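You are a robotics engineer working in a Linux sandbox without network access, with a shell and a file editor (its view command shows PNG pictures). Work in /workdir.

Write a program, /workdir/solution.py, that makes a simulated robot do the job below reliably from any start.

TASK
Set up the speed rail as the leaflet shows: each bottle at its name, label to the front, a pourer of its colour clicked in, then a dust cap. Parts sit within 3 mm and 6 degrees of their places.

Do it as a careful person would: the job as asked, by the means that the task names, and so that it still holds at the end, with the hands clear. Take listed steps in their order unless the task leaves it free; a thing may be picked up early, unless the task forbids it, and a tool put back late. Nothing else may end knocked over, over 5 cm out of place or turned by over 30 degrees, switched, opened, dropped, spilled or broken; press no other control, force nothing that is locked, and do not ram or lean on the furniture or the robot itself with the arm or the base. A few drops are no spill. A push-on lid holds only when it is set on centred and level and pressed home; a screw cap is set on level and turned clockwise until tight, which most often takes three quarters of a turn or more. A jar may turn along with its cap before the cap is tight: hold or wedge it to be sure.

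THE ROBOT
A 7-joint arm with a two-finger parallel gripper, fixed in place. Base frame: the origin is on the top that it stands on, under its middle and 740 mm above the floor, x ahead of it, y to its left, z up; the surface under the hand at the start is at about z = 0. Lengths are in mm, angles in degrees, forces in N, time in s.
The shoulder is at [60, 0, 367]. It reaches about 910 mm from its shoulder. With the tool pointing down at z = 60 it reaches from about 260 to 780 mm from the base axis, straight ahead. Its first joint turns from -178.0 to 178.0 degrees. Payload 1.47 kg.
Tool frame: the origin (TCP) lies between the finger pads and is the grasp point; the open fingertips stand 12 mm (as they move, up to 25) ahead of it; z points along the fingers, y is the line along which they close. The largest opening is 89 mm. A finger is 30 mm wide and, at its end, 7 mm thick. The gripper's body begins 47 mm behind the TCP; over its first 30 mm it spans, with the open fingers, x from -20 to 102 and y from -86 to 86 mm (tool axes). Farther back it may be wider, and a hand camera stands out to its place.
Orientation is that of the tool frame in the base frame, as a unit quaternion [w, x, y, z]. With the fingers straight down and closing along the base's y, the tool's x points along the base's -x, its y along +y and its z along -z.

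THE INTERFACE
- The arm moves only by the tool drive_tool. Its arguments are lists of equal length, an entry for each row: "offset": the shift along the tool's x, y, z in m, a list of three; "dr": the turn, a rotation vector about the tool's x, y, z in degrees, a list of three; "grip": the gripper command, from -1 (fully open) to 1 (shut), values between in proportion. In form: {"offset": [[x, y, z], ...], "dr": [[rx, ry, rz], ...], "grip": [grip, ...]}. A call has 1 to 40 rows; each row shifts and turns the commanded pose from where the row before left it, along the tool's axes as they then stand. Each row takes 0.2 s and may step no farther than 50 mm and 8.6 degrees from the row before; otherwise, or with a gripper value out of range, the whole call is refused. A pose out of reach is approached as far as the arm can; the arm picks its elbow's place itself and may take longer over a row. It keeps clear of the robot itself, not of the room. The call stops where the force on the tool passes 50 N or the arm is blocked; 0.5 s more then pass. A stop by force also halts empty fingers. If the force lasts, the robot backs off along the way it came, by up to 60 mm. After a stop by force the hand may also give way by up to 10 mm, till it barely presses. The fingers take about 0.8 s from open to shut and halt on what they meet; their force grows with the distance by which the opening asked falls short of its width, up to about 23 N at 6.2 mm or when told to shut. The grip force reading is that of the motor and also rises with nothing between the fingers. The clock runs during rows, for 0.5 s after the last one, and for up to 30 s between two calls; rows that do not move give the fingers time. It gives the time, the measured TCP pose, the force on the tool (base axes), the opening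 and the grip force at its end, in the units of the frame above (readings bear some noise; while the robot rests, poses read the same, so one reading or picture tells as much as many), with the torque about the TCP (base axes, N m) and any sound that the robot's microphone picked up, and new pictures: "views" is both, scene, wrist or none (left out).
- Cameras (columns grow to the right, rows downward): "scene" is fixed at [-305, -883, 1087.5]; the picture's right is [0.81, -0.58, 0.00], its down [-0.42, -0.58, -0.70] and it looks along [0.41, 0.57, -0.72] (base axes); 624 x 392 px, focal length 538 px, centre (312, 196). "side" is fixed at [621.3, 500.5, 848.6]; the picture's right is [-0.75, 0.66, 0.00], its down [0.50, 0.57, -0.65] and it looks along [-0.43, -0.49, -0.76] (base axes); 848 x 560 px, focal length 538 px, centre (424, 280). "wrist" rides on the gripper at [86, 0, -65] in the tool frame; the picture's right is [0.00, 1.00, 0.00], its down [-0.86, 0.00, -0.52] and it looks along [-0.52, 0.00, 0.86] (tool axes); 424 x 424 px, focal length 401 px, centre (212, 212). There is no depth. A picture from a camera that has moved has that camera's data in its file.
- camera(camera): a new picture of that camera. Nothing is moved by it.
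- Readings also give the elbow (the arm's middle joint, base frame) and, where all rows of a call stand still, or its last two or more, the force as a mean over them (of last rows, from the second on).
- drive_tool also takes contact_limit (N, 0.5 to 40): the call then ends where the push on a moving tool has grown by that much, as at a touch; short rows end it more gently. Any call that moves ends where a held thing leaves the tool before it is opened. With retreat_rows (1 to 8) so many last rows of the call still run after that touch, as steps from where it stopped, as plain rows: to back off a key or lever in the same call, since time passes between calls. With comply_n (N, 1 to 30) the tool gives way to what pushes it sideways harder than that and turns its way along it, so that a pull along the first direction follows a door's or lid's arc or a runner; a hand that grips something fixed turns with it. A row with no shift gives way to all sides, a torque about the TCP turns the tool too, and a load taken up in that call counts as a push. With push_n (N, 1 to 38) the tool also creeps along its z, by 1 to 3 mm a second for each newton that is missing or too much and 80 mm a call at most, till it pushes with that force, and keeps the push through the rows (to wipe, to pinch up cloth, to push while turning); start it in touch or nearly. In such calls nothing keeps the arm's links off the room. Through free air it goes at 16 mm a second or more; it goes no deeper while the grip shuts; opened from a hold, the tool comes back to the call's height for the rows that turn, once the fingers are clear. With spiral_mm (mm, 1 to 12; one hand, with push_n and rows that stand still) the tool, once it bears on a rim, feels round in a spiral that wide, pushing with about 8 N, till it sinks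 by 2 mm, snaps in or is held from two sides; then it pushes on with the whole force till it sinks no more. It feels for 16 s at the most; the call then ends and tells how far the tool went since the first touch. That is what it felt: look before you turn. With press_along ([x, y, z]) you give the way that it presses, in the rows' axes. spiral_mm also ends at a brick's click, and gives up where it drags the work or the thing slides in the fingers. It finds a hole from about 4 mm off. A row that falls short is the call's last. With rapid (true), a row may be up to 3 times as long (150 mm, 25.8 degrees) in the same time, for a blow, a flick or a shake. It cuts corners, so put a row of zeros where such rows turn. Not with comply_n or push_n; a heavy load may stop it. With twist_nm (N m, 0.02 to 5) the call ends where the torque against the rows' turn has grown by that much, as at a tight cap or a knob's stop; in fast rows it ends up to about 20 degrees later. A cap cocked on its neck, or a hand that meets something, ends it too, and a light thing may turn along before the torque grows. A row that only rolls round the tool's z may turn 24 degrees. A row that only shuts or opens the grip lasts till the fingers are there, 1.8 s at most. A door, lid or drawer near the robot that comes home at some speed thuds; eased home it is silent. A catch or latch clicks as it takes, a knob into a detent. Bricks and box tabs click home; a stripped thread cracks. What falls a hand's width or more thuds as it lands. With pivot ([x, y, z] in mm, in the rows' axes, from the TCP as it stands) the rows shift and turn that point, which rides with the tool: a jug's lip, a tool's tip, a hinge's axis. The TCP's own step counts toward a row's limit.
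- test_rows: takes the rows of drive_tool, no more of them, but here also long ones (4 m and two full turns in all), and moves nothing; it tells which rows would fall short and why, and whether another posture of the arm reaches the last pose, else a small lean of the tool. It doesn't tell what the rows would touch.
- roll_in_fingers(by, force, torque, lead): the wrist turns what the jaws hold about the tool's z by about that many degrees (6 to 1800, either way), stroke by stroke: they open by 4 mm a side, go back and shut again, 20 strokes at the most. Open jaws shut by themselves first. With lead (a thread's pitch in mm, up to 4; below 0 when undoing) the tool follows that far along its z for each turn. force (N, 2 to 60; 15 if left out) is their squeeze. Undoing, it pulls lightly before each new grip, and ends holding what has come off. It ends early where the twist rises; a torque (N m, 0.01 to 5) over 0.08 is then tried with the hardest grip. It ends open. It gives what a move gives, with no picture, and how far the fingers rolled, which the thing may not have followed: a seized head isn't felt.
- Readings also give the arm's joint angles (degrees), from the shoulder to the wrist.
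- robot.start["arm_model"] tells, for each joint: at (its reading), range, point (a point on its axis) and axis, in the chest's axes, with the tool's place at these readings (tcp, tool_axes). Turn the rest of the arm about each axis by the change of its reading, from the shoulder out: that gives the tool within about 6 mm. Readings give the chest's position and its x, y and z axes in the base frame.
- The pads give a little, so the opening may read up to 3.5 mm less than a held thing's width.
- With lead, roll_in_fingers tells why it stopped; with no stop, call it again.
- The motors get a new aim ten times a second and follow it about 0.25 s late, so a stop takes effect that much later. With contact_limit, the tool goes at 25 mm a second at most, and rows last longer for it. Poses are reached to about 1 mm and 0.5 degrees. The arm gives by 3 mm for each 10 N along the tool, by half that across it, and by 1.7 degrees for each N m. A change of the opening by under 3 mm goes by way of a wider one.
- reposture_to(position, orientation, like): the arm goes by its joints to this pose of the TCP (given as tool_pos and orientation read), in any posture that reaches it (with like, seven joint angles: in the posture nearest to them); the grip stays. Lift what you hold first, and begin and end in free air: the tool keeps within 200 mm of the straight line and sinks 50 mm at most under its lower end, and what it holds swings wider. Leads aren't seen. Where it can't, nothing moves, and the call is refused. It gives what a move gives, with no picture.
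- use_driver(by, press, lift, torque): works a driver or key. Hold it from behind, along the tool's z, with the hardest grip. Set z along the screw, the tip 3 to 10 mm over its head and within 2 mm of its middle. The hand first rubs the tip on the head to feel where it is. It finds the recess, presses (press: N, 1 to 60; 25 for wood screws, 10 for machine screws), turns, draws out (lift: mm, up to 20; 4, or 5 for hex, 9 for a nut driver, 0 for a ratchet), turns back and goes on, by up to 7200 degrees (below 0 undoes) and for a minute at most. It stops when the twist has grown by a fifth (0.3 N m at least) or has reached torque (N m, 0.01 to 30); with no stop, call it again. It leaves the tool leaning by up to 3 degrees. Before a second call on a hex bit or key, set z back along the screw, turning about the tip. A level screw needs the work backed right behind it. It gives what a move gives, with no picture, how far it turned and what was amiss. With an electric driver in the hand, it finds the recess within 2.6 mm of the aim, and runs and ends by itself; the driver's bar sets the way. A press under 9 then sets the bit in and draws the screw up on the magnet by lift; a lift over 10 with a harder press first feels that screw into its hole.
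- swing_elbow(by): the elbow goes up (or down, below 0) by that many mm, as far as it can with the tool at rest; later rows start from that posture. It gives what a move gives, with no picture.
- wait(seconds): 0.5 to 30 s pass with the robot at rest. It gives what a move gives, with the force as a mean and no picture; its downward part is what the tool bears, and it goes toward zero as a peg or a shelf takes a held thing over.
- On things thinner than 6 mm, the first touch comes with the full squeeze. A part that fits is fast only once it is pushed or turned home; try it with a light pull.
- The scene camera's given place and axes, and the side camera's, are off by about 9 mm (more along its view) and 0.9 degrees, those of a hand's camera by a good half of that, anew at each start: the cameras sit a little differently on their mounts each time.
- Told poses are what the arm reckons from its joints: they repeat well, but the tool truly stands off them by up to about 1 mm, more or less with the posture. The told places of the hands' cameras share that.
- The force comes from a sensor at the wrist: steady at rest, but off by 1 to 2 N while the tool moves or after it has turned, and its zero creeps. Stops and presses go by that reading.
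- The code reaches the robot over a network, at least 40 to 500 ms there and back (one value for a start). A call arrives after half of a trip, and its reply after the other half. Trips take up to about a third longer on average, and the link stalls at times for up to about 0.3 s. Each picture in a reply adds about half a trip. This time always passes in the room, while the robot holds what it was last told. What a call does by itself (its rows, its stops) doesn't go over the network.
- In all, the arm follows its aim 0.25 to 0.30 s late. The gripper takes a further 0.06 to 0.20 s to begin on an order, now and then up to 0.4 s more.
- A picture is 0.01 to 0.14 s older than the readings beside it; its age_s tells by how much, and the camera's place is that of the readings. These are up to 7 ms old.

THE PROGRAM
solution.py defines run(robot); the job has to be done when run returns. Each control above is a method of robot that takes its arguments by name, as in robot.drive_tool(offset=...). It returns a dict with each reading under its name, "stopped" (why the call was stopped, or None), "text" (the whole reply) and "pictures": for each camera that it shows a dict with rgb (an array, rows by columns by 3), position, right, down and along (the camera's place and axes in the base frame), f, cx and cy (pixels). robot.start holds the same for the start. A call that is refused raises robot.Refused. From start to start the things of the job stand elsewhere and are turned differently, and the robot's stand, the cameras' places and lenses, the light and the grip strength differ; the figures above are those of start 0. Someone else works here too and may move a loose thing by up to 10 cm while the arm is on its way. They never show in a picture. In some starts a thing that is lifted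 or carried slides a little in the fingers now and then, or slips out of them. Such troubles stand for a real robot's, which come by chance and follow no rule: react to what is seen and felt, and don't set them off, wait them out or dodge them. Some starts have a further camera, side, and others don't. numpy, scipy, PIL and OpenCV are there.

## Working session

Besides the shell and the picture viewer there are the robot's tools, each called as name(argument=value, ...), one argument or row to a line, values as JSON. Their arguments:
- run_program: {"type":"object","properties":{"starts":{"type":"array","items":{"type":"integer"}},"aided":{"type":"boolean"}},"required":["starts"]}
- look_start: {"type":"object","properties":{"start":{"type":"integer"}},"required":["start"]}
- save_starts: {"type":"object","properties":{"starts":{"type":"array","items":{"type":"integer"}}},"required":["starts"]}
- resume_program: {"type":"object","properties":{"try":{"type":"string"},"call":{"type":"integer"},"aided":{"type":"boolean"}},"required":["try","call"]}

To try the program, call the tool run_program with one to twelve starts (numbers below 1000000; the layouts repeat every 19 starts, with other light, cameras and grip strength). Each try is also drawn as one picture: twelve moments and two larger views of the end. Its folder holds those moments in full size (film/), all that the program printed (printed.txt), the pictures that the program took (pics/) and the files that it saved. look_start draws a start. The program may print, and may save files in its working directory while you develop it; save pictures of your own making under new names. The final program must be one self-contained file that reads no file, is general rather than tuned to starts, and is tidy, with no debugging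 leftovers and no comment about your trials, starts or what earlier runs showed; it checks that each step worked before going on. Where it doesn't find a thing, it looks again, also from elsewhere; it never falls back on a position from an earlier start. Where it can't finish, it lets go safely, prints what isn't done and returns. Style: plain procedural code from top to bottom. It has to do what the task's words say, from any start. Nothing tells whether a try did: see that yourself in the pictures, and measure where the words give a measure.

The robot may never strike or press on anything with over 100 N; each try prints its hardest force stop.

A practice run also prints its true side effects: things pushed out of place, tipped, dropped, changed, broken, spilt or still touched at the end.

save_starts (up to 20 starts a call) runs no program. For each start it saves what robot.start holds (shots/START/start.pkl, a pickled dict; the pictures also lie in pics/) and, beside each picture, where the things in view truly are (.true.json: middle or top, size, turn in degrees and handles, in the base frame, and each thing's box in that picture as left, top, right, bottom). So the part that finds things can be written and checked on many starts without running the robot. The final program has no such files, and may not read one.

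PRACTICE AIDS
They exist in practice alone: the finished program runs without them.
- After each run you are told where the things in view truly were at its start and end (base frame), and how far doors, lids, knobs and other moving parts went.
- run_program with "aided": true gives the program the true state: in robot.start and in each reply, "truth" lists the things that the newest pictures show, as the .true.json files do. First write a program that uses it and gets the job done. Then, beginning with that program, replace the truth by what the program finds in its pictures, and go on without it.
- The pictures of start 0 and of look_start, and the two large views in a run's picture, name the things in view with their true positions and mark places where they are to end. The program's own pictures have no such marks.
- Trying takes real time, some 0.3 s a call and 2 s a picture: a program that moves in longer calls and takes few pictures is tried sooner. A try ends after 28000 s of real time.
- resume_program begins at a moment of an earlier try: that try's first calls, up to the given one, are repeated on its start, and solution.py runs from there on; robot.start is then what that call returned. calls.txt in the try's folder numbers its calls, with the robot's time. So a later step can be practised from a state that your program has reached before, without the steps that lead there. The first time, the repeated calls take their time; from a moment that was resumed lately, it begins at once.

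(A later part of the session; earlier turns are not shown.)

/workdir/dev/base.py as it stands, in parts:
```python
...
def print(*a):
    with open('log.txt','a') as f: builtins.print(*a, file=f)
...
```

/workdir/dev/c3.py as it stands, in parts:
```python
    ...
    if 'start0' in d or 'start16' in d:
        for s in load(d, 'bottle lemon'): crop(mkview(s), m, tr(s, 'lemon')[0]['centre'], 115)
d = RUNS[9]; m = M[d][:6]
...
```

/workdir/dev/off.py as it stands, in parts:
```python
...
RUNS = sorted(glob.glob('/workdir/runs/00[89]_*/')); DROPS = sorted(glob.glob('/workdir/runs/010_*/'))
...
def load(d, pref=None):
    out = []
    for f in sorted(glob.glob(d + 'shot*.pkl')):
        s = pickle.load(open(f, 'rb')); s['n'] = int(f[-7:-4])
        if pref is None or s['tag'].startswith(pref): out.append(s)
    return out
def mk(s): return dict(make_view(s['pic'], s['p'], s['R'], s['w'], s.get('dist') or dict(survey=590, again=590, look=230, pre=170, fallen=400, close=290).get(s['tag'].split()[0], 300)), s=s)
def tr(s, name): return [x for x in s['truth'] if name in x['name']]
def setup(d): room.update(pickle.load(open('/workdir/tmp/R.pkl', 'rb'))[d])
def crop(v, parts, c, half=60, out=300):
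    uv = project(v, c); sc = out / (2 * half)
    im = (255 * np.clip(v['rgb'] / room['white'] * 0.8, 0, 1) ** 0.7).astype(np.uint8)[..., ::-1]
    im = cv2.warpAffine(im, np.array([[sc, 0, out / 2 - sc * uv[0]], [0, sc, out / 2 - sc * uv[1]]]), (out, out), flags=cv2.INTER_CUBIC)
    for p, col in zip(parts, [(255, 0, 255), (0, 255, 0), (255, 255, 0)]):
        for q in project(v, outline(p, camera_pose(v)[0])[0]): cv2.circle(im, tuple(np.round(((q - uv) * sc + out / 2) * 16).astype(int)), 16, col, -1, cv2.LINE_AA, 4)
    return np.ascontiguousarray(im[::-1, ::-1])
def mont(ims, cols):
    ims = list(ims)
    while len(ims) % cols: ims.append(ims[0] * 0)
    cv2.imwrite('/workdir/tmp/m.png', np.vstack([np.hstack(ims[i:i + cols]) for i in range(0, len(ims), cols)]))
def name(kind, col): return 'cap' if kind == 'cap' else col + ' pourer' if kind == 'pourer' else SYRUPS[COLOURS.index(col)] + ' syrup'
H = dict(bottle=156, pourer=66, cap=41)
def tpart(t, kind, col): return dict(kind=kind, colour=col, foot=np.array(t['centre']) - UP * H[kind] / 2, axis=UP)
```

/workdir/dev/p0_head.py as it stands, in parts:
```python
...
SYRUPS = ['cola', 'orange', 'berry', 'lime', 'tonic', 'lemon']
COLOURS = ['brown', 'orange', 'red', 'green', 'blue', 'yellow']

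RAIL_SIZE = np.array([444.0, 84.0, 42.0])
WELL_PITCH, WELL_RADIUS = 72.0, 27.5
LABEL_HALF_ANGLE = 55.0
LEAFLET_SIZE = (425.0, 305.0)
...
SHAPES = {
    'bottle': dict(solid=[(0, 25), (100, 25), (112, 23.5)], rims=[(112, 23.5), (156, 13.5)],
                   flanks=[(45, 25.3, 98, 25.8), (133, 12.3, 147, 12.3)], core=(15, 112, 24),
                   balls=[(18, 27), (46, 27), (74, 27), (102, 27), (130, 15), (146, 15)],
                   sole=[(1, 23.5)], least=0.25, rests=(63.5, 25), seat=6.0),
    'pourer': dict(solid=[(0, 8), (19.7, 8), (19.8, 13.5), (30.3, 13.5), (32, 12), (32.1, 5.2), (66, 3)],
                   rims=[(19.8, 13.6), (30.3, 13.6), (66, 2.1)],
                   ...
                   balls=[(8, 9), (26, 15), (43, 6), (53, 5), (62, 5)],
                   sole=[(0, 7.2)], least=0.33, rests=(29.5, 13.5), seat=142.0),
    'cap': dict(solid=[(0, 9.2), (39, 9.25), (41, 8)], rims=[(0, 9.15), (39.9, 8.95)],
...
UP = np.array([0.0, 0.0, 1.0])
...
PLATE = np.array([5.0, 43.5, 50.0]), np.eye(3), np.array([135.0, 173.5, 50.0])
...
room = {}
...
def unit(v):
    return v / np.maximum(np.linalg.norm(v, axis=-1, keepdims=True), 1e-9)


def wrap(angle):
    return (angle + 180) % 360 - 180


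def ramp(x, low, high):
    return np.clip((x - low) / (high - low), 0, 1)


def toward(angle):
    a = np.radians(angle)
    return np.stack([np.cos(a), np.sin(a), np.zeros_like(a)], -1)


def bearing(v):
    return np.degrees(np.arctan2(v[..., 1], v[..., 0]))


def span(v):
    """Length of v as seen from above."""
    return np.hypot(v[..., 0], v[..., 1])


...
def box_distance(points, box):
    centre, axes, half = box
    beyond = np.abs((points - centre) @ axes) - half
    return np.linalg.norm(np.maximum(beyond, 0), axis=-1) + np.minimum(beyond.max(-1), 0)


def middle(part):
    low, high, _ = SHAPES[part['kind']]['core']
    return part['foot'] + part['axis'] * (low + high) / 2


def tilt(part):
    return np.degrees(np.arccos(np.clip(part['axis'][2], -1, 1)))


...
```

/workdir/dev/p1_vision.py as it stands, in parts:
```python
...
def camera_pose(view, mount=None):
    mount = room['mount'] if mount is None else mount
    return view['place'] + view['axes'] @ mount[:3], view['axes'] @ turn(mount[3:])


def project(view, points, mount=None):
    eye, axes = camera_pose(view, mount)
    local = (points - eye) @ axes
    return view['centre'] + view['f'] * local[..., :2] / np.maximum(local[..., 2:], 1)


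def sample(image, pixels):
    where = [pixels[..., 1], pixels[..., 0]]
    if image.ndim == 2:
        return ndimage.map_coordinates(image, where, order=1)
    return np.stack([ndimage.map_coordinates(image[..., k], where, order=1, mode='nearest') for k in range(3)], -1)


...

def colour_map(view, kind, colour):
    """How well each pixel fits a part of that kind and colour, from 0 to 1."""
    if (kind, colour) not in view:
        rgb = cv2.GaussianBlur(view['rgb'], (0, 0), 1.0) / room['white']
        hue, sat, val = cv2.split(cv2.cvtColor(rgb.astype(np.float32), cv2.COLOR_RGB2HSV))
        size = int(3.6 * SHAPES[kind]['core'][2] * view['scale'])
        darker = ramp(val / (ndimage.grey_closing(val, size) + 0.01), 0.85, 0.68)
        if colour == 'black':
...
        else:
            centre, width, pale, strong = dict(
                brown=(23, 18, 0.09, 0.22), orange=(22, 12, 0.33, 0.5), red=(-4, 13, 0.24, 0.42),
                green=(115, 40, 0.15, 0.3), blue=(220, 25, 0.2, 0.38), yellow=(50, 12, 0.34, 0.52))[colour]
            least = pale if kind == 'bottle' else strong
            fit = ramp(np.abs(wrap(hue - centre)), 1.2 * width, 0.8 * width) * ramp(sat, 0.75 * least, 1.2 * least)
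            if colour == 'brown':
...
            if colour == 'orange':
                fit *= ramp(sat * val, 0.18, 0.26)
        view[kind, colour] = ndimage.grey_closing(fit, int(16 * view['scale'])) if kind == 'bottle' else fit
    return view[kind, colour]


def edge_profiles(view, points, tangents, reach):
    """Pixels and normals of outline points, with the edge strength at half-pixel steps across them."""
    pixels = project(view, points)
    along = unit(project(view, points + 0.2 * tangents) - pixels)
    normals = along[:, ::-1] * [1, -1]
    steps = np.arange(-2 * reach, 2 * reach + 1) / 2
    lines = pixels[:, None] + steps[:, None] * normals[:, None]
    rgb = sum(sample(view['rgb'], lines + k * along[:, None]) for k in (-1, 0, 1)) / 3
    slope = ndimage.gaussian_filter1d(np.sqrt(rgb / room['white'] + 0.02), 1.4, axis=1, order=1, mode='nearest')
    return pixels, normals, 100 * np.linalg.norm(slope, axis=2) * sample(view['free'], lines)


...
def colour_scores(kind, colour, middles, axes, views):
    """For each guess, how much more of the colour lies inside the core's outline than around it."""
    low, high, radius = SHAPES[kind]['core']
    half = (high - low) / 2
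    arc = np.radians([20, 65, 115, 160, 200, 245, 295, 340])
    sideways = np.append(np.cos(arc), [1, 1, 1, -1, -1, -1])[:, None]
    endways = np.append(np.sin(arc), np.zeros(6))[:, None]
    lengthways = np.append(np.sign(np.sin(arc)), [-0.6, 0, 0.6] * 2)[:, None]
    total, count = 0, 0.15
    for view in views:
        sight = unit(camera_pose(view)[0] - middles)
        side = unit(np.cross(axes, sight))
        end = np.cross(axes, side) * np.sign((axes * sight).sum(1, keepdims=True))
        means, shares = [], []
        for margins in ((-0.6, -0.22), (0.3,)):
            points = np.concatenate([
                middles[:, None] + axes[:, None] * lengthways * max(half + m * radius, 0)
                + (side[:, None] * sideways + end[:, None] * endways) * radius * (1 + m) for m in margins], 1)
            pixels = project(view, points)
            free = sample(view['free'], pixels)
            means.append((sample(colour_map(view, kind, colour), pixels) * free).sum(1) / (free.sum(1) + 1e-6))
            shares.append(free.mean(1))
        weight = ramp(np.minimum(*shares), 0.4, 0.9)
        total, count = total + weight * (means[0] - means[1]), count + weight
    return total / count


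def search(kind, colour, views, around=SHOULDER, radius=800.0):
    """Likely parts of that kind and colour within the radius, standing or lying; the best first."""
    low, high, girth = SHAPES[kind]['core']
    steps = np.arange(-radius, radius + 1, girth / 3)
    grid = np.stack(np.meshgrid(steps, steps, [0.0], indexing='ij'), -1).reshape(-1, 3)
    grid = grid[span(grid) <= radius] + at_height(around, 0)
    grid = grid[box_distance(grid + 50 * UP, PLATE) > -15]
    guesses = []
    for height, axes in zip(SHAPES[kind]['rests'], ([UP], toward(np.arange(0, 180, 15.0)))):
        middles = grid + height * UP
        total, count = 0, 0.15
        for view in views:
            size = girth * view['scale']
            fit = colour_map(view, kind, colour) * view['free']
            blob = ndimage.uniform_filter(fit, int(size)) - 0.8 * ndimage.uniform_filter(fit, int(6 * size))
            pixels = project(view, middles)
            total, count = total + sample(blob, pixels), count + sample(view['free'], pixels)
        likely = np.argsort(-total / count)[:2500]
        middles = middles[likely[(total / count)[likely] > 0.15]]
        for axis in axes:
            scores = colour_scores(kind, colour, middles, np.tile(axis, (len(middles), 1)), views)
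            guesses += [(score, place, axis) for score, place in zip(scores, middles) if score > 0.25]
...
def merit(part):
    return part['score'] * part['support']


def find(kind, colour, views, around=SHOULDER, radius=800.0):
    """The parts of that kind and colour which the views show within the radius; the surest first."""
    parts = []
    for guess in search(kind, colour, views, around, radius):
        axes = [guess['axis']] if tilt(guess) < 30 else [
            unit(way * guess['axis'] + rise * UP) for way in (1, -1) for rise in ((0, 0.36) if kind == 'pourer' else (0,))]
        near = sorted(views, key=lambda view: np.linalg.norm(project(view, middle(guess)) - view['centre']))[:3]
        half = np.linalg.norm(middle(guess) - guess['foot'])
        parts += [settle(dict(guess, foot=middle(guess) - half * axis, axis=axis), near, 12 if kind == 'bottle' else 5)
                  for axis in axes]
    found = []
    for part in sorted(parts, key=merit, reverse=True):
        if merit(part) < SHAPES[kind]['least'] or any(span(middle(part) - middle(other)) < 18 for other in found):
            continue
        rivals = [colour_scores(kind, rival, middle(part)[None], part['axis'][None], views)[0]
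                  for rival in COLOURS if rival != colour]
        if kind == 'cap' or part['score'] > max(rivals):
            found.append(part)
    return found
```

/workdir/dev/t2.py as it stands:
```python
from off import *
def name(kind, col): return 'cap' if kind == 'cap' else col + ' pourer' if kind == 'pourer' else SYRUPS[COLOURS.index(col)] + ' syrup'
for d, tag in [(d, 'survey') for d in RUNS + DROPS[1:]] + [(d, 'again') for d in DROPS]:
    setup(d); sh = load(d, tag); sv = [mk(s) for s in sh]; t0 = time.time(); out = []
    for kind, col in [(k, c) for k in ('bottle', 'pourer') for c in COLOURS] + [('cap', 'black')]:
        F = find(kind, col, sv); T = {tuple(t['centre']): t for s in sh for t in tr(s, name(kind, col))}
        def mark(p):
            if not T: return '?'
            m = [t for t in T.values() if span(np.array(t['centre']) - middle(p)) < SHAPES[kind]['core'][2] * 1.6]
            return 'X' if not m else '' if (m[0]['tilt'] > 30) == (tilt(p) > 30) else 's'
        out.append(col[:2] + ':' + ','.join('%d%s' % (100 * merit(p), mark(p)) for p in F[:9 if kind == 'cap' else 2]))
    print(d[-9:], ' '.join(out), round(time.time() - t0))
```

View /workdir/tmp/m.png

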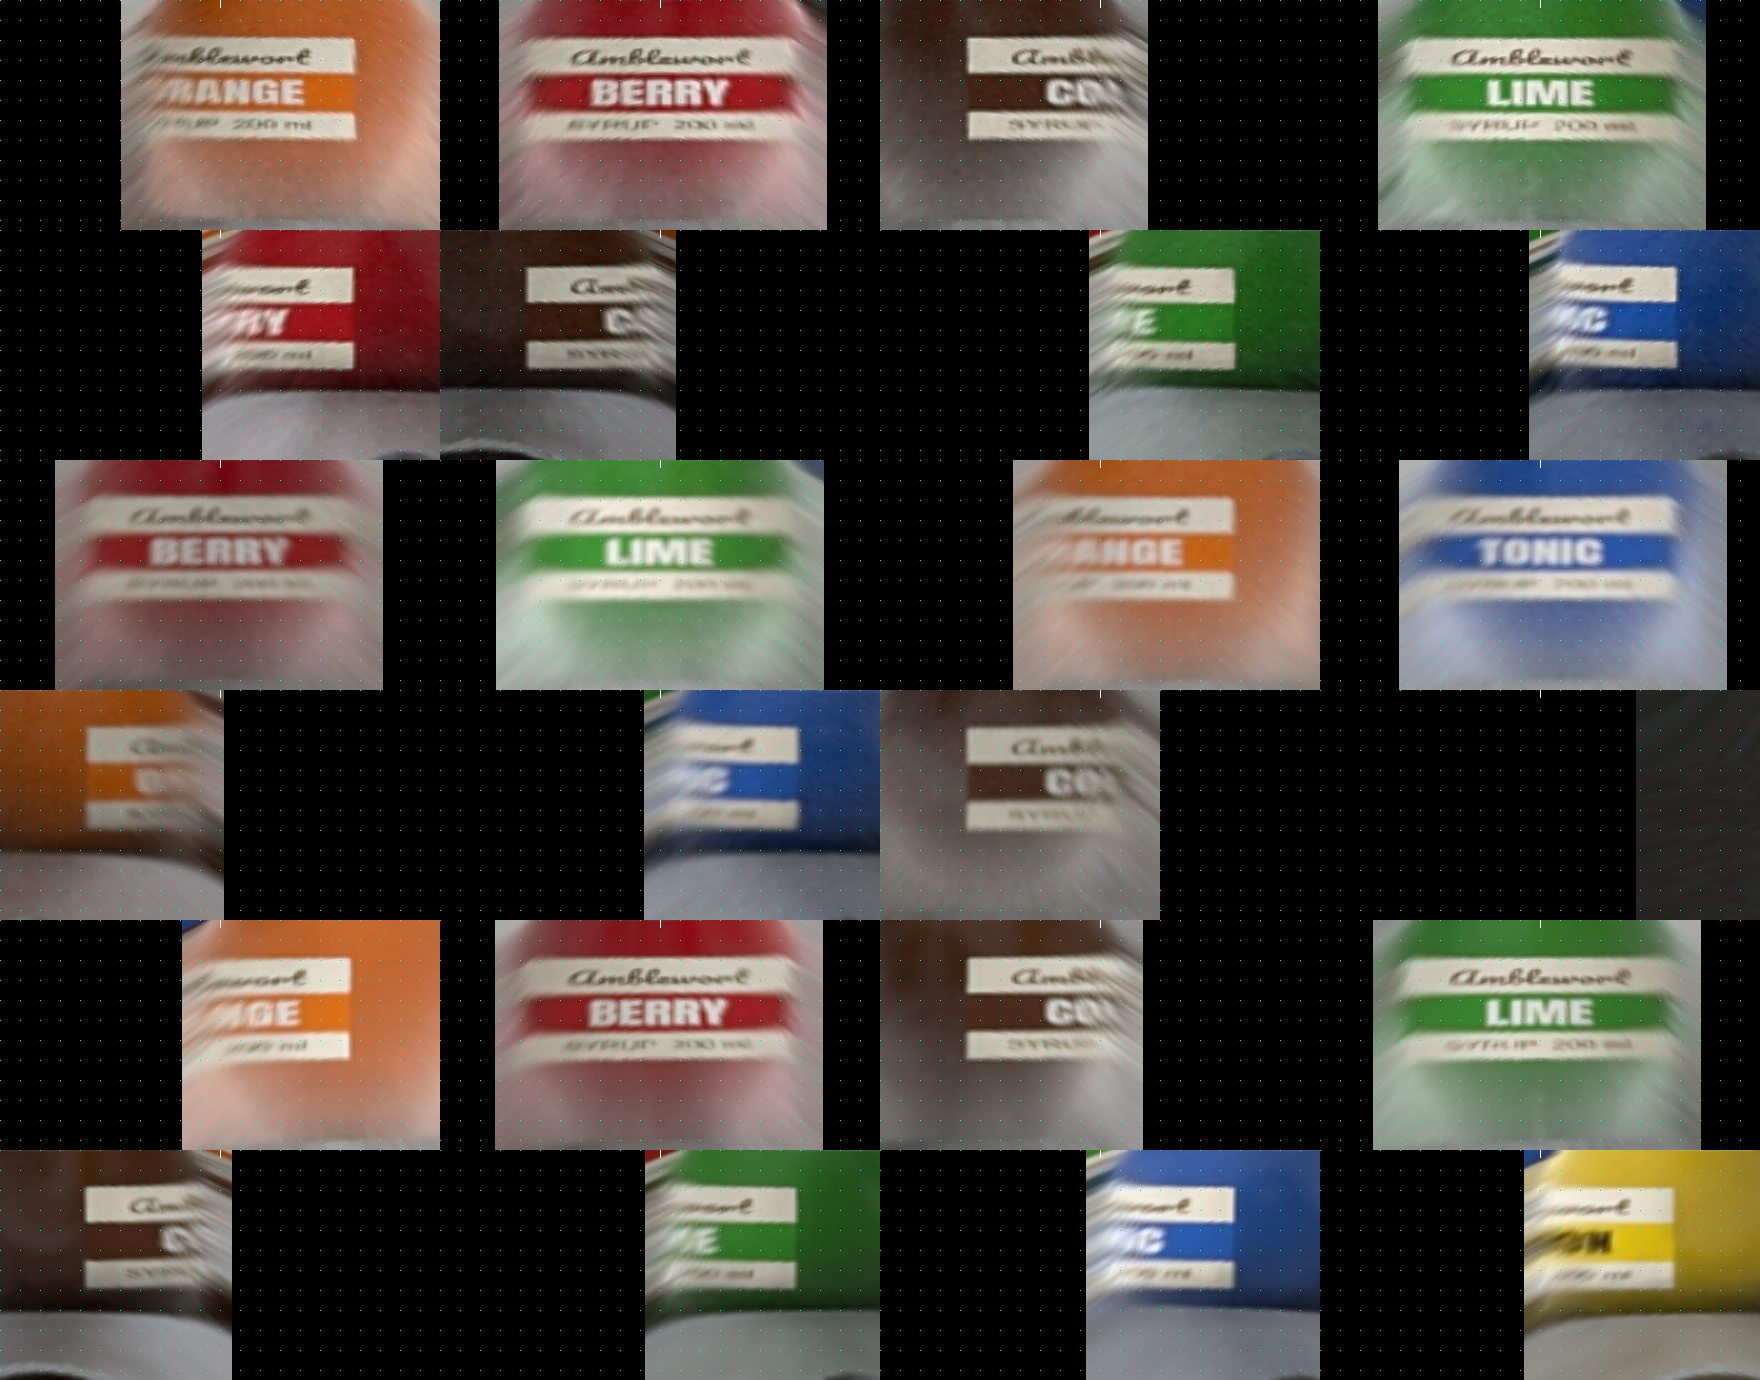

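```bash
cd /workdir/dev; python - <<'E'
s=open('p1_vision.py').read()
s=s.replace("int(16 * view['scale'])","int(22 * view['scale'])")
s=s.replace("        weight = ramp(np.minimum(*shares), 0.4, 0.9)\n","""        crossing = middles + sight * np.maximum(90 - middles[:, 2:], 0) / np.maximum(sight[:, 2:], 0.1)
        weight = ramp(np.minimum(*shares), 0.4, 0.9) * (box_distance(crossing, PLATE) > 5)
""")
s+='''def label_bearing(bottle, views):
    """The way that a standing bottle's label faces, and whether an edge of it was seen to make that exact."""
    angles = np.arange(0, 360, 0.5)
    evidence, edges = np.zeros(len(angles)), []
    for view in views:
        off = wrap(angles - bearing(camera_pose(view)[0] - bottle['foot']))
        heights = np.array([82, 85, 88, 91, 93, 100, 102.0])[:, None, None]
        pixels = project(view, bottle['foot'] + 26.1 * toward(angles) + heights * UP)
        paleness = (sample(view['rgb'], pixels) / room['white']).min(2)
        band, bare = np.sort(paleness[:5], 0)[2:].mean(0), paleness[5:].mean(0)
        paper = ramp((band - bare) / (band + 0.05), 0.1, 0.35)
        seen = (np.abs(off) < 56) * sample(view['free'], pixels).min(0)
        evidence += seen * (paper - 0.5)
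        slope = ndimage.gaussian_filter1d(paleness[:5].mean(0), 3, order=1, mode='wrap')
        edges.append((off, slope * seen * (np.abs(off) < 46)))
    votes = ndimage.uniform_filter1d(evidence, int(4 * LABEL_HALF_ANGLE), mode='wrap')
    rough = angles[ndimage.gaussian_filter1d(votes, 3, mode='wrap').argmax()]
    errors, weights = [], []
    for off, slope in edges:
        for side in (-1, 1):
            miss = wrap(angles - rough - side * LABEL_HALF_ANGLE)
            k = np.argmax(-side * slope * (np.abs(miss) < 8))
            if -side * slope[k] > 0.008 and abs(miss[k]) < 7 and abs(off[k]) < 44:
                errors.append(miss[k])
                weights.append(np.cos(np.radians(off[k])) ** 4)
    return (rough + np.average(errors, weights=weights), True) if errors else (rough, False)


def bore_darkness(cap, way, views):
    """How bright one end of a lying cap is against its side; None if no view shows that end."""
    end, ratios = middle(cap) + way * 20.5 * cap['axis'], []
    for view in views:
        sight = unit(camera_pose(view)[0] - end)
        if way * sight @ cap['axis'] > 0.33:
            side = unit(np.cross(sight, cap['axis']))
            back = unit(sight - cap['axis'] * (sight @ cap['axis']))
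            spread = np.linspace(-1, 1, 7)[:, None]
            face, flank = end + 3.5 * spread * side, middle(cap) + 9 * back + 12 * spread * cap['axis']
            ratios.append(sample(view['rgb'], project(view, face)).mean() / sample(view['rgb'], project(view, flank)).mean())
    return min(ratios, default=None)


'''
open('p1_vision.py','w').write(s)
s=open('p0_head.py').read().replace("LABEL_HALF_ANGLE = 55.0","LABEL_HALF_ANGLE = 66.7"); open('p0_head.py','w').write(s)
E
cat > t7.py <<'E'
from off import *
E = []
for d in RUNS:
    setup(d); out = []
    for s in load(d, 'label') + load(d, 'check') + load(d, 'bottle'):
        nm = s['tag'].split()[1]; col = COLOURS[SYRUPS.index(nm)]; t = tr(s, nm + ' syrup'); v = mk(s)
        if not t or t[0]['tilt'] > 5: continue
        t = t[0]; F = find('bottle', col, [v], np.array(t['centre']) + [20, 10, 0], 130)
        if not F or tilt(F[0]) > 5: out.append('MISS%d' % s['n']); continue
        p = F[0]; L, ex = label_bearing(p, [v]); e = wrap(L - t['yaw'] + 90); E.append([*(p['foot'] - tpart(t, 'bottle', col)['foot']), merit(p)])
        out.append('%.1f' % e if ex else '(%d)' % e)
    print(d[-9:], *out)
E = np.array(E); print(E.mean(0), E.std(0), E.min(0), E.max(0))
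for d in DROPS:
    setup(d); out = []; sh = load(d)
    for i, s in enumerate(sh):
        if s['tag'].startswith('fallen') and sh[i + 1]['tag'].startswith('close'):
            w = s['tag'].split(); kind = w[-1]; col = 'black' if kind == 'cap' else w[1] if kind == 'pourer' else COLOURS[SYRUPS.index(w[1])]
            V = [mk(x) for x in sh[i + 1:i + 3]]; eye, A = camera_pose(V[0]); c = eye - A[:, 2] * (eye[2] - 12) / A[2, 2]
            F = find(kind, col, V, c, 40)
            if not F: out.append('MISS' + kind); continue
            p = F[0]; t = min(tr(sh[i + 2], name(kind, col)), key=lambda t: span(t['centre'] - c))
            out.append('%s %d %s t%d y%d' % (kind[0], 100 * merit(p), (p['foot'] + p['axis'] * H[kind] / 2 - t['centre']).round(1), tilt(p) - t['tilt'], wrap(bearing(p['axis']) - t['yaw'])) + (str([round(float(bore_darkness(p, w, V) or -1), 2) for w in (-1, 1)]) if kind == 'cap' else ''))
    print(d[-9:], ' | '.join(out))
E
python t7.py; python - <<'E'
import pickle,glob,cv2,numpy as np
from scipy.spatial.transform import Rotation as Rot
ims=[]
for k in range(19):
    s=pickle.load(open('/workdir/shots/%d/start.pkl'%k,'rb'))
    for nm in ('side','scene'):
        if nm not in s['pictures']: continue
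        c=s['pictures'][nm]; v=np.array(s['tool_pos'])+[0,0,110]-c['position']; z=v@c['along']; u=(c['cx']+c['f']*(v@c['right'])/z, c['cy']+c['f']*(v@c['down'])/z)
        if u[1]>70: ims.append((z,cv2.resize(cv2.getRectSubPix(c['rgb'][...,::-1].copy(),(int(380*c['f']/z),)*2,u),(450,450),interpolation=cv2.INTER_CUBIC)))
ims.sort(key=lambda a:a[0]); cv2.imwrite('/workdir/tmp/m.png',np.hstack([i[1] for i in ims[:3]+ims[-1:]]))
E
```

```text
8_start0/ 0.8 (-3) (-40) (-3) (-3) 0.7 -0.2 MISS31 -0.2 0.8 (-104) (143) (-78) (28) (-99)
_start11/ (-5) (-4) (-5) (-5) 0.8 (-9) 0.7 0.3 -0.3 -0.2 -0.8 (47) (25) (2) (-7) 0.7 (-103) (-68)
8_start2/ (-3) 1.3 0.3 (-2) (27) (-6) (54) -0.8 0.7 -0.8 -0.8 MISS49 0.2 (-67) (-82) (-2) (77) (-75)
8_start8/ 0.3 (-4) (3) (-3) 0.3 (-4) -0.3 (61) 0.2 -0.8 -0.8 MISS49 (-65) (-19) (23) (1) (-87) (-5)
_start12/ -1.7 (-5) 0.2 (-6) (-5) (-5) -0.3 0.3 MISS31 0.3 0.3 0.3 (-100) (-12) (-75) -0.2 -0.3 0.2
_start13/ (-5) (-4) 0.3 (7) (-6) -2.3 -0.3 1.3 -1.3 2.3 (-37) MISS49 (1) -0.2 (-98) (-86) (-15) 0.7
_start14/ (-4) (-4) 0.8 (0) 0.2 (-5) 1.7 -0.2 -0.3 0.3 MISS43 (20) (8) (29) (1) (-112) (-30) 1.7
_start16/ (0) 0.8 0.2 (-6) (-6) -0.3 1.3 MISS31 0.8 1.8 (-92) (-80) (-33) (34) 0.3
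_start17/ (2) (-5) (-15) (-5) (-3) (-5) 1.2 0.8 1.2 -0.2 0.2 MISS49 -0.7 (-1) (-68) 0.2 -0.2 (0)
9_start4/ (5) (-3) (2) -0.2 (-3) (-6) -1.2 0.7 -0.7 -0.3 -0.7 MISS49 (29) (-5) (36) (-87) 1.2 (-70)
9_start6/ (-10) (-3) (-3) (-11) -0.2 (-3) 0.3 -0.3 -0.2 MISS37 0.3 0.3 (-13) -0.7 (36) (-15) (60) 0.7
[ 0.18  0.24 -1.37  0.65] [0.85 2.06 1.81 0.08] [-2.82 -6.35 -6.85  0.28] [ 4.76 10.61  0.75  0.8 ]
0_start0/ c 79 [0.6 0.4 0.7] t0 y88[-1.0, -1.0] | MISScap | c 79 [0.3 0.6 0.1] t1 y88[-1.0, -1.0] | c 66 [1.4 0.5 0.7] t1 y90[-1.0, -1.0] | p 73 [ 0.9 -0.6  0. ] t0 y-86 | p 72 [ 0.3  0.3 -0.6] t0 y90 | p 59 [-0.4 -1.  -0.3] t0 y-96 | b 38 [-21.4 -36.7   0.9] t-3 y-92 | b 80 [ 0.5 -0.2 -0.4] t0 y95
0_start3/ c 79 [-0.   1.2  0.3] t1 y90[-1.0, -1.0] | c 77 [ 0.4 -0.5 -0. ] t0 y-87[-1.0, 0.03] | c 77 [-0.6 -1.3  0.9] t1 y92[-1.0, -1.0] | c 79 [ 0.4  0.2 -0.3] t0 y-87[-1.0, 0.03] | p 58 [-0.2 -1.5  0. ] t0 y-81 | p 74 [ 0.7 -0.5 -0. ] t0 y-89 | b 42 [-0.   0.2  0.9] t0 y-90 | b 48 [-38.8 -19.8   2. ] t-1 y-90
0_start7/ c 91 [ 0.6 -0.1 -0.3] t0 y102[-1.0, 1.14] | c 80 [ 0.6 -0.4  0.4] t1 y89[-1.0, -1.0] | p 42 [ 0.7 -0.5 -2.3] t-1 y77 | p 77 [-0.   0.1 -0.9] t2 y-142 | p 68 [0.5 0.8 0.7] t0 y88 | b 74 [ 0.3 -0.2 -0.2] t0 y-90
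0_start9/ c 63 [ 0.5 -0.2  1.2] t0 y90[-1.0, -1.0] | MISScap | p 76 [ 0.2 -0.1  0.3] t0 y-166 | p 77 [0.2 0.3 0.3] t1 y-85 | b 32 [-2.3 40.   5.3] t2 y-82 | b 40 [ 7.3  6.8 -0.3] t-11 y-88
```

View /workdir/tmp/m.png

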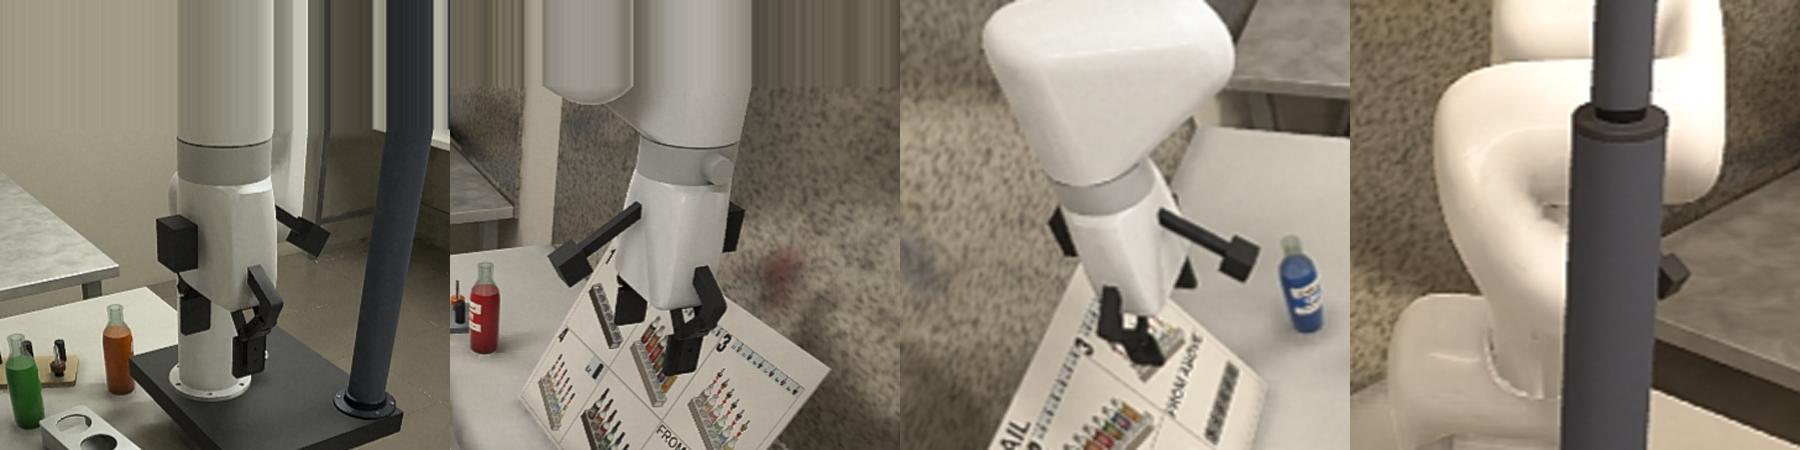

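```bash
cd /workdir/dev; sed -i "s/core=(15, 112, 24)/core=(6, 112, 24)/; s/rests=(63.5, 25)/rests=(59, 25)/" p0_head.py; sed -i "s/near, 12 if kind/near, 15 if kind/" p1_vision.py; cat > t8.py <<'E'
from off import *
ims = []
for d in DROPS + [RUNS[0], RUNS[7]]:
    setup(d); sh = load(d)
    for i, s in enumerate(sh[:-1]):
        if (s['tag'].startswith('fallen') and sh[i + 1]['tag'].startswith('close') and 'bottle' in s['tag']) or (s['tag'] == 'bottle lemon' and sh[i + 1]['tag'] == 'lying'):
            w = s['tag'].split(); kind = 'bottle'; col = COLOURS[SYRUPS.index(w[1])]
            V = [mk(x) for x in sh[i + 1:i + 3]]; eye, A = camera_pose(V[0]); c = eye - A[:, 2] * (eye[2] - 24) / A[2, 2]
            F = find(kind, col, V, c, 100); print([(round(p['score'], 2), round(p['support'], 2)) for p in F])
            ims += [crop(v, F[:1], c, 140, 300) for v in V]
mont(ims, 6)
E
python t8.py
```

```text
[(np.float32(0.77), np.float32(0.52))]
[(np.float32(0.92), np.float32(0.87))]
[(np.float32(0.81), np.float32(0.6))]
[(np.float32(0.93), np.float32(0.88))]
[(np.float32(0.93), np.float32(0.88))]
[(np.float32(0.74), np.float32(0.46))]
[(np.float32(0.9), np.float32(0.83))]
[(np.float32(0.89), np.float32(0.85))]
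[(np.float32(0.92), np.float32(0.86))]
```

View /workdir/tmp/m.png

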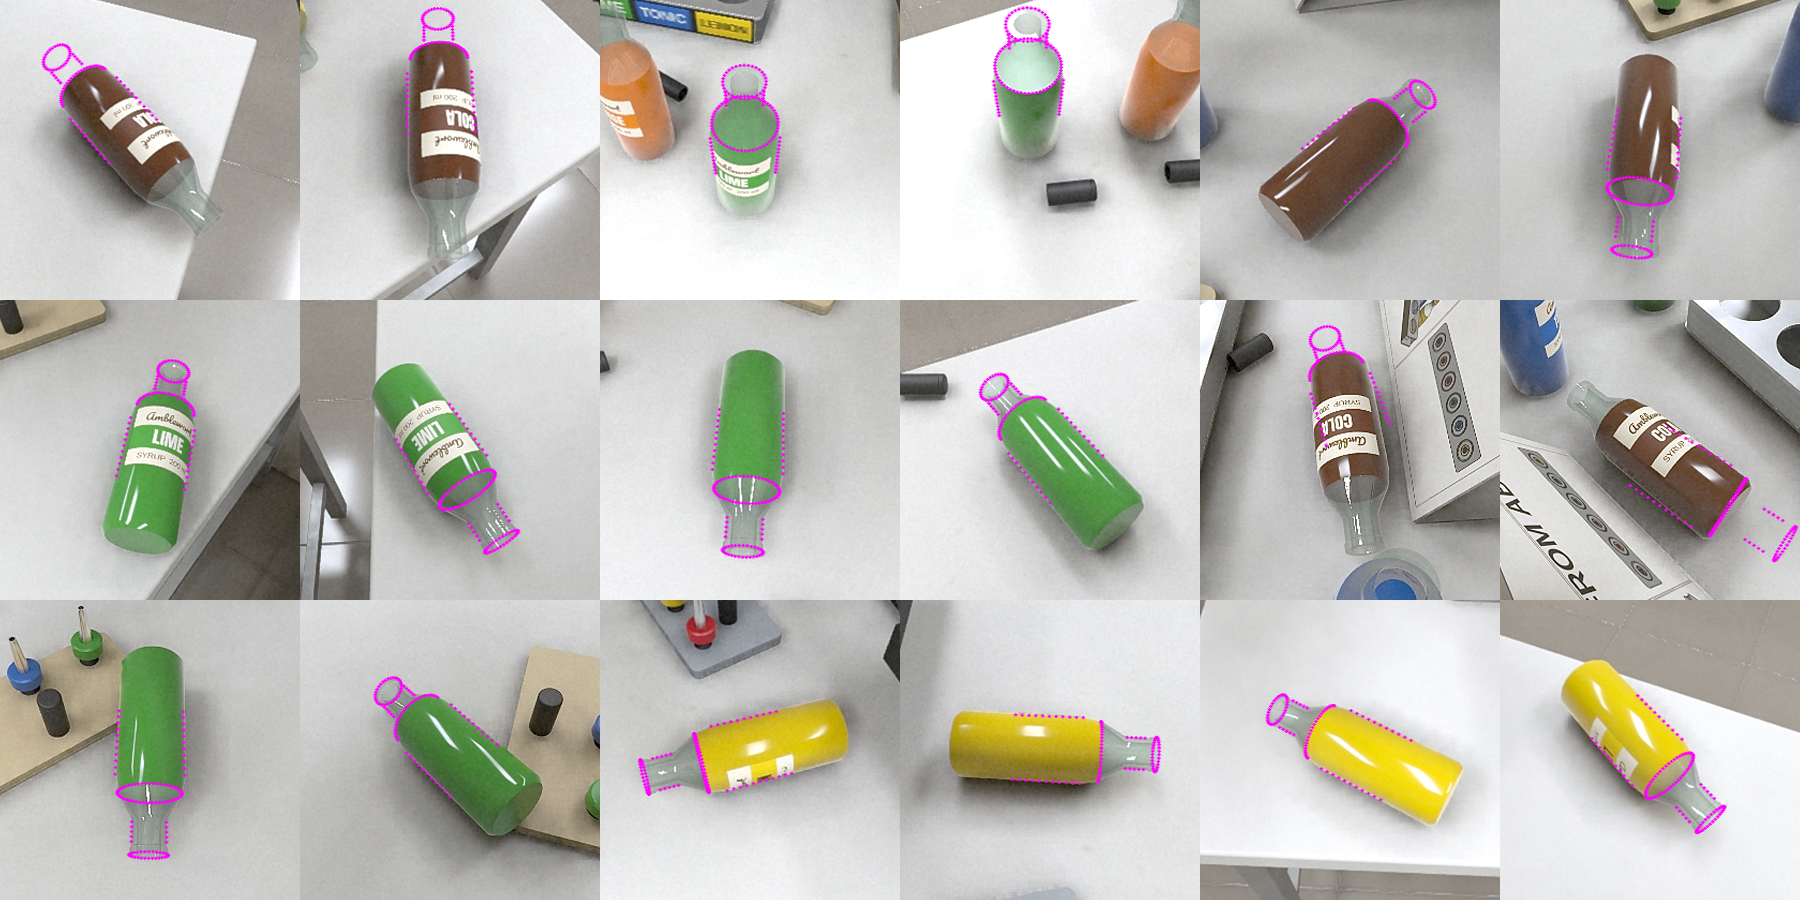

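```bash
cd /workdir/dev; python - <<'E'
s=open('p1_vision.py').read()
a=s.index("def colour_map"); b=s.index("def edge_profiles")
s=s[:a]+'''def colour_map(view, kind, colour, upright):
    """How well each pixel fits such a part, from 0 to 1. Upright bottles mirror the table and look pale."""
    key = kind, colour, bool(upright and kind == 'bottle')
    if key not in view:
        rgb = cv2.GaussianBlur(view['rgb'], (0, 0), 1.0) / room['white']
        hue, sat, val = cv2.split(cv2.cvtColor(rgb.astype(np.float32), cv2.COLOR_RGB2HSV))
        ground = ndimage.grey_closing(val, int(3.6 * SHAPES[kind]['core'][2] * view['scale']))
        darker = ramp(val / (ground + 0.01), 0.85, 0.68)
        if colour == 'black':
            fit = darker * ramp(val, 0.6, 0.45) * ramp(sat * val, 0.11, 0.07)
        else:
            centre, width, pale, strong = HUES[colour]
            least = pale if key[2] else strong
            fit = ramp(np.abs(wrap(hue - centre)), 1.2 * width, 0.8 * width) * ramp(sat, 0.75 * least, 1.2 * least)
        if colour == 'brown':
            fit *= (0.4 + 0.6 * darker) * ramp(val, 0.75, 0.58) * ramp(sat * val, 0.42, 0.32)
        if colour == 'orange':
            fit *= ramp(sat * val, 0.18, 0.26)
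        view[key] = ndimage.grey_closing(fit, int(22 * view['scale'])) if kind == 'bottle' else fit
    return view[key]


'''+s[b:]
s=s.replace("sample(colour_map(view, kind, colour), pixels)","sample(fit, pixels)").replace("        means, shares = [], []\n","        fit, means, shares = colour_map(view, kind, colour, np.all(axes[:, 2] > 0.85)), [], []\n")
s=s.replace("fit = colour_map(view, kind, colour) * view['free']","fit = colour_map(view, kind, colour, axes[0][2]) * view['free']").replace("np.arange(0, 180, 15.0)","np.arange(0, 180, 10.0)")
open('p1_vision.py','w').write(s)
s=open('p0_head.py').read()
s=s.replace("solid=[(0, 25), (100, 25)","solid=[(0, 21.5), (4, 24.5), (100, 25)").replace("sole=[(1, 23.5)], least=0.25","sole=[(0, 21.5)], least=0.3").replace("sole=[(0, 7.2)]","sole=[(0, 7.5)]").replace("solid=[(0, 8),","solid=[(0, 7.5),")
s=s.replace("\nRAIL_SIZE =","""# Hue, its spread, and the least saturation of a pale and of a plain surface.
HUES = dict(brown=(23, 18, 0.09, 0.24), orange=(22, 12, 0.33, 0.5), red=(-4, 13, 0.24, 0.42),
            green=(115, 40, 0.15, 0.3), blue=(220, 25, 0.2, 0.38), yellow=(50, 12, 0.34, 0.52))

RAIL_SIZE =""")
open('p0_head.py','w').write(s)
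E
python t8.py; python t2.py | tail -6
```

```text
[(np.float32(0.78), np.float32(0.82))]
[(np.float32(0.92), np.float32(0.87))]
[(np.float32(0.83), np.float32(0.84))]
[(np.float32(0.87), np.float32(0.88))]
[(np.float32(0.88), np.float32(0.87))]
[(np.float32(0.86), np.float32(0.59))]
[(np.float32(0.84), np.float32(0.57))]
[(np.float32(0.93), np.float32(0.87))]
[(np.float32(0.87), np.float32(0.77))]
0_start7/ br:61 or:52 re:58 gr:64 bl:59 ye:58 br:64 or:79 re:79 gr:79? bl:77? ye:81? bl:83,83,78,77,75,75,40X 12
0_start9/ br:61 or:64 re:77 gr:66 bl:69 ye:58 br:69 or:84 re:80 gr:81? bl:81? ye:82? bl:84,82,82,81,79,78 12
0_start0/ br:65 or:63 re:65 gr:66 bl:61 ye:73 br:85 or:76 re: gr:77? bl:75? ye:81? bl:83,79,78,75,73,67 12
0_start3/ br:78 or:55 re:58 gr:76 bl:65 ye:63 br:49 or:80 re:82 gr:83? bl:84? ye:76? bl:81,77,77,75,71 13
0_start7/ br:75 or:54 re:62 gr:76 bl:62 ye:66 br:63 or:56 re:62 gr:75? bl:80? ye:82? bl:80,80,77,75,72,52 13
0_start9/ br:73 or:54 re:77 gr:70 bl:70 ye:59 br:33X or:77 re:69 gr:82? bl:80? ye:83? bl:85,84,78,75,42X 14
```

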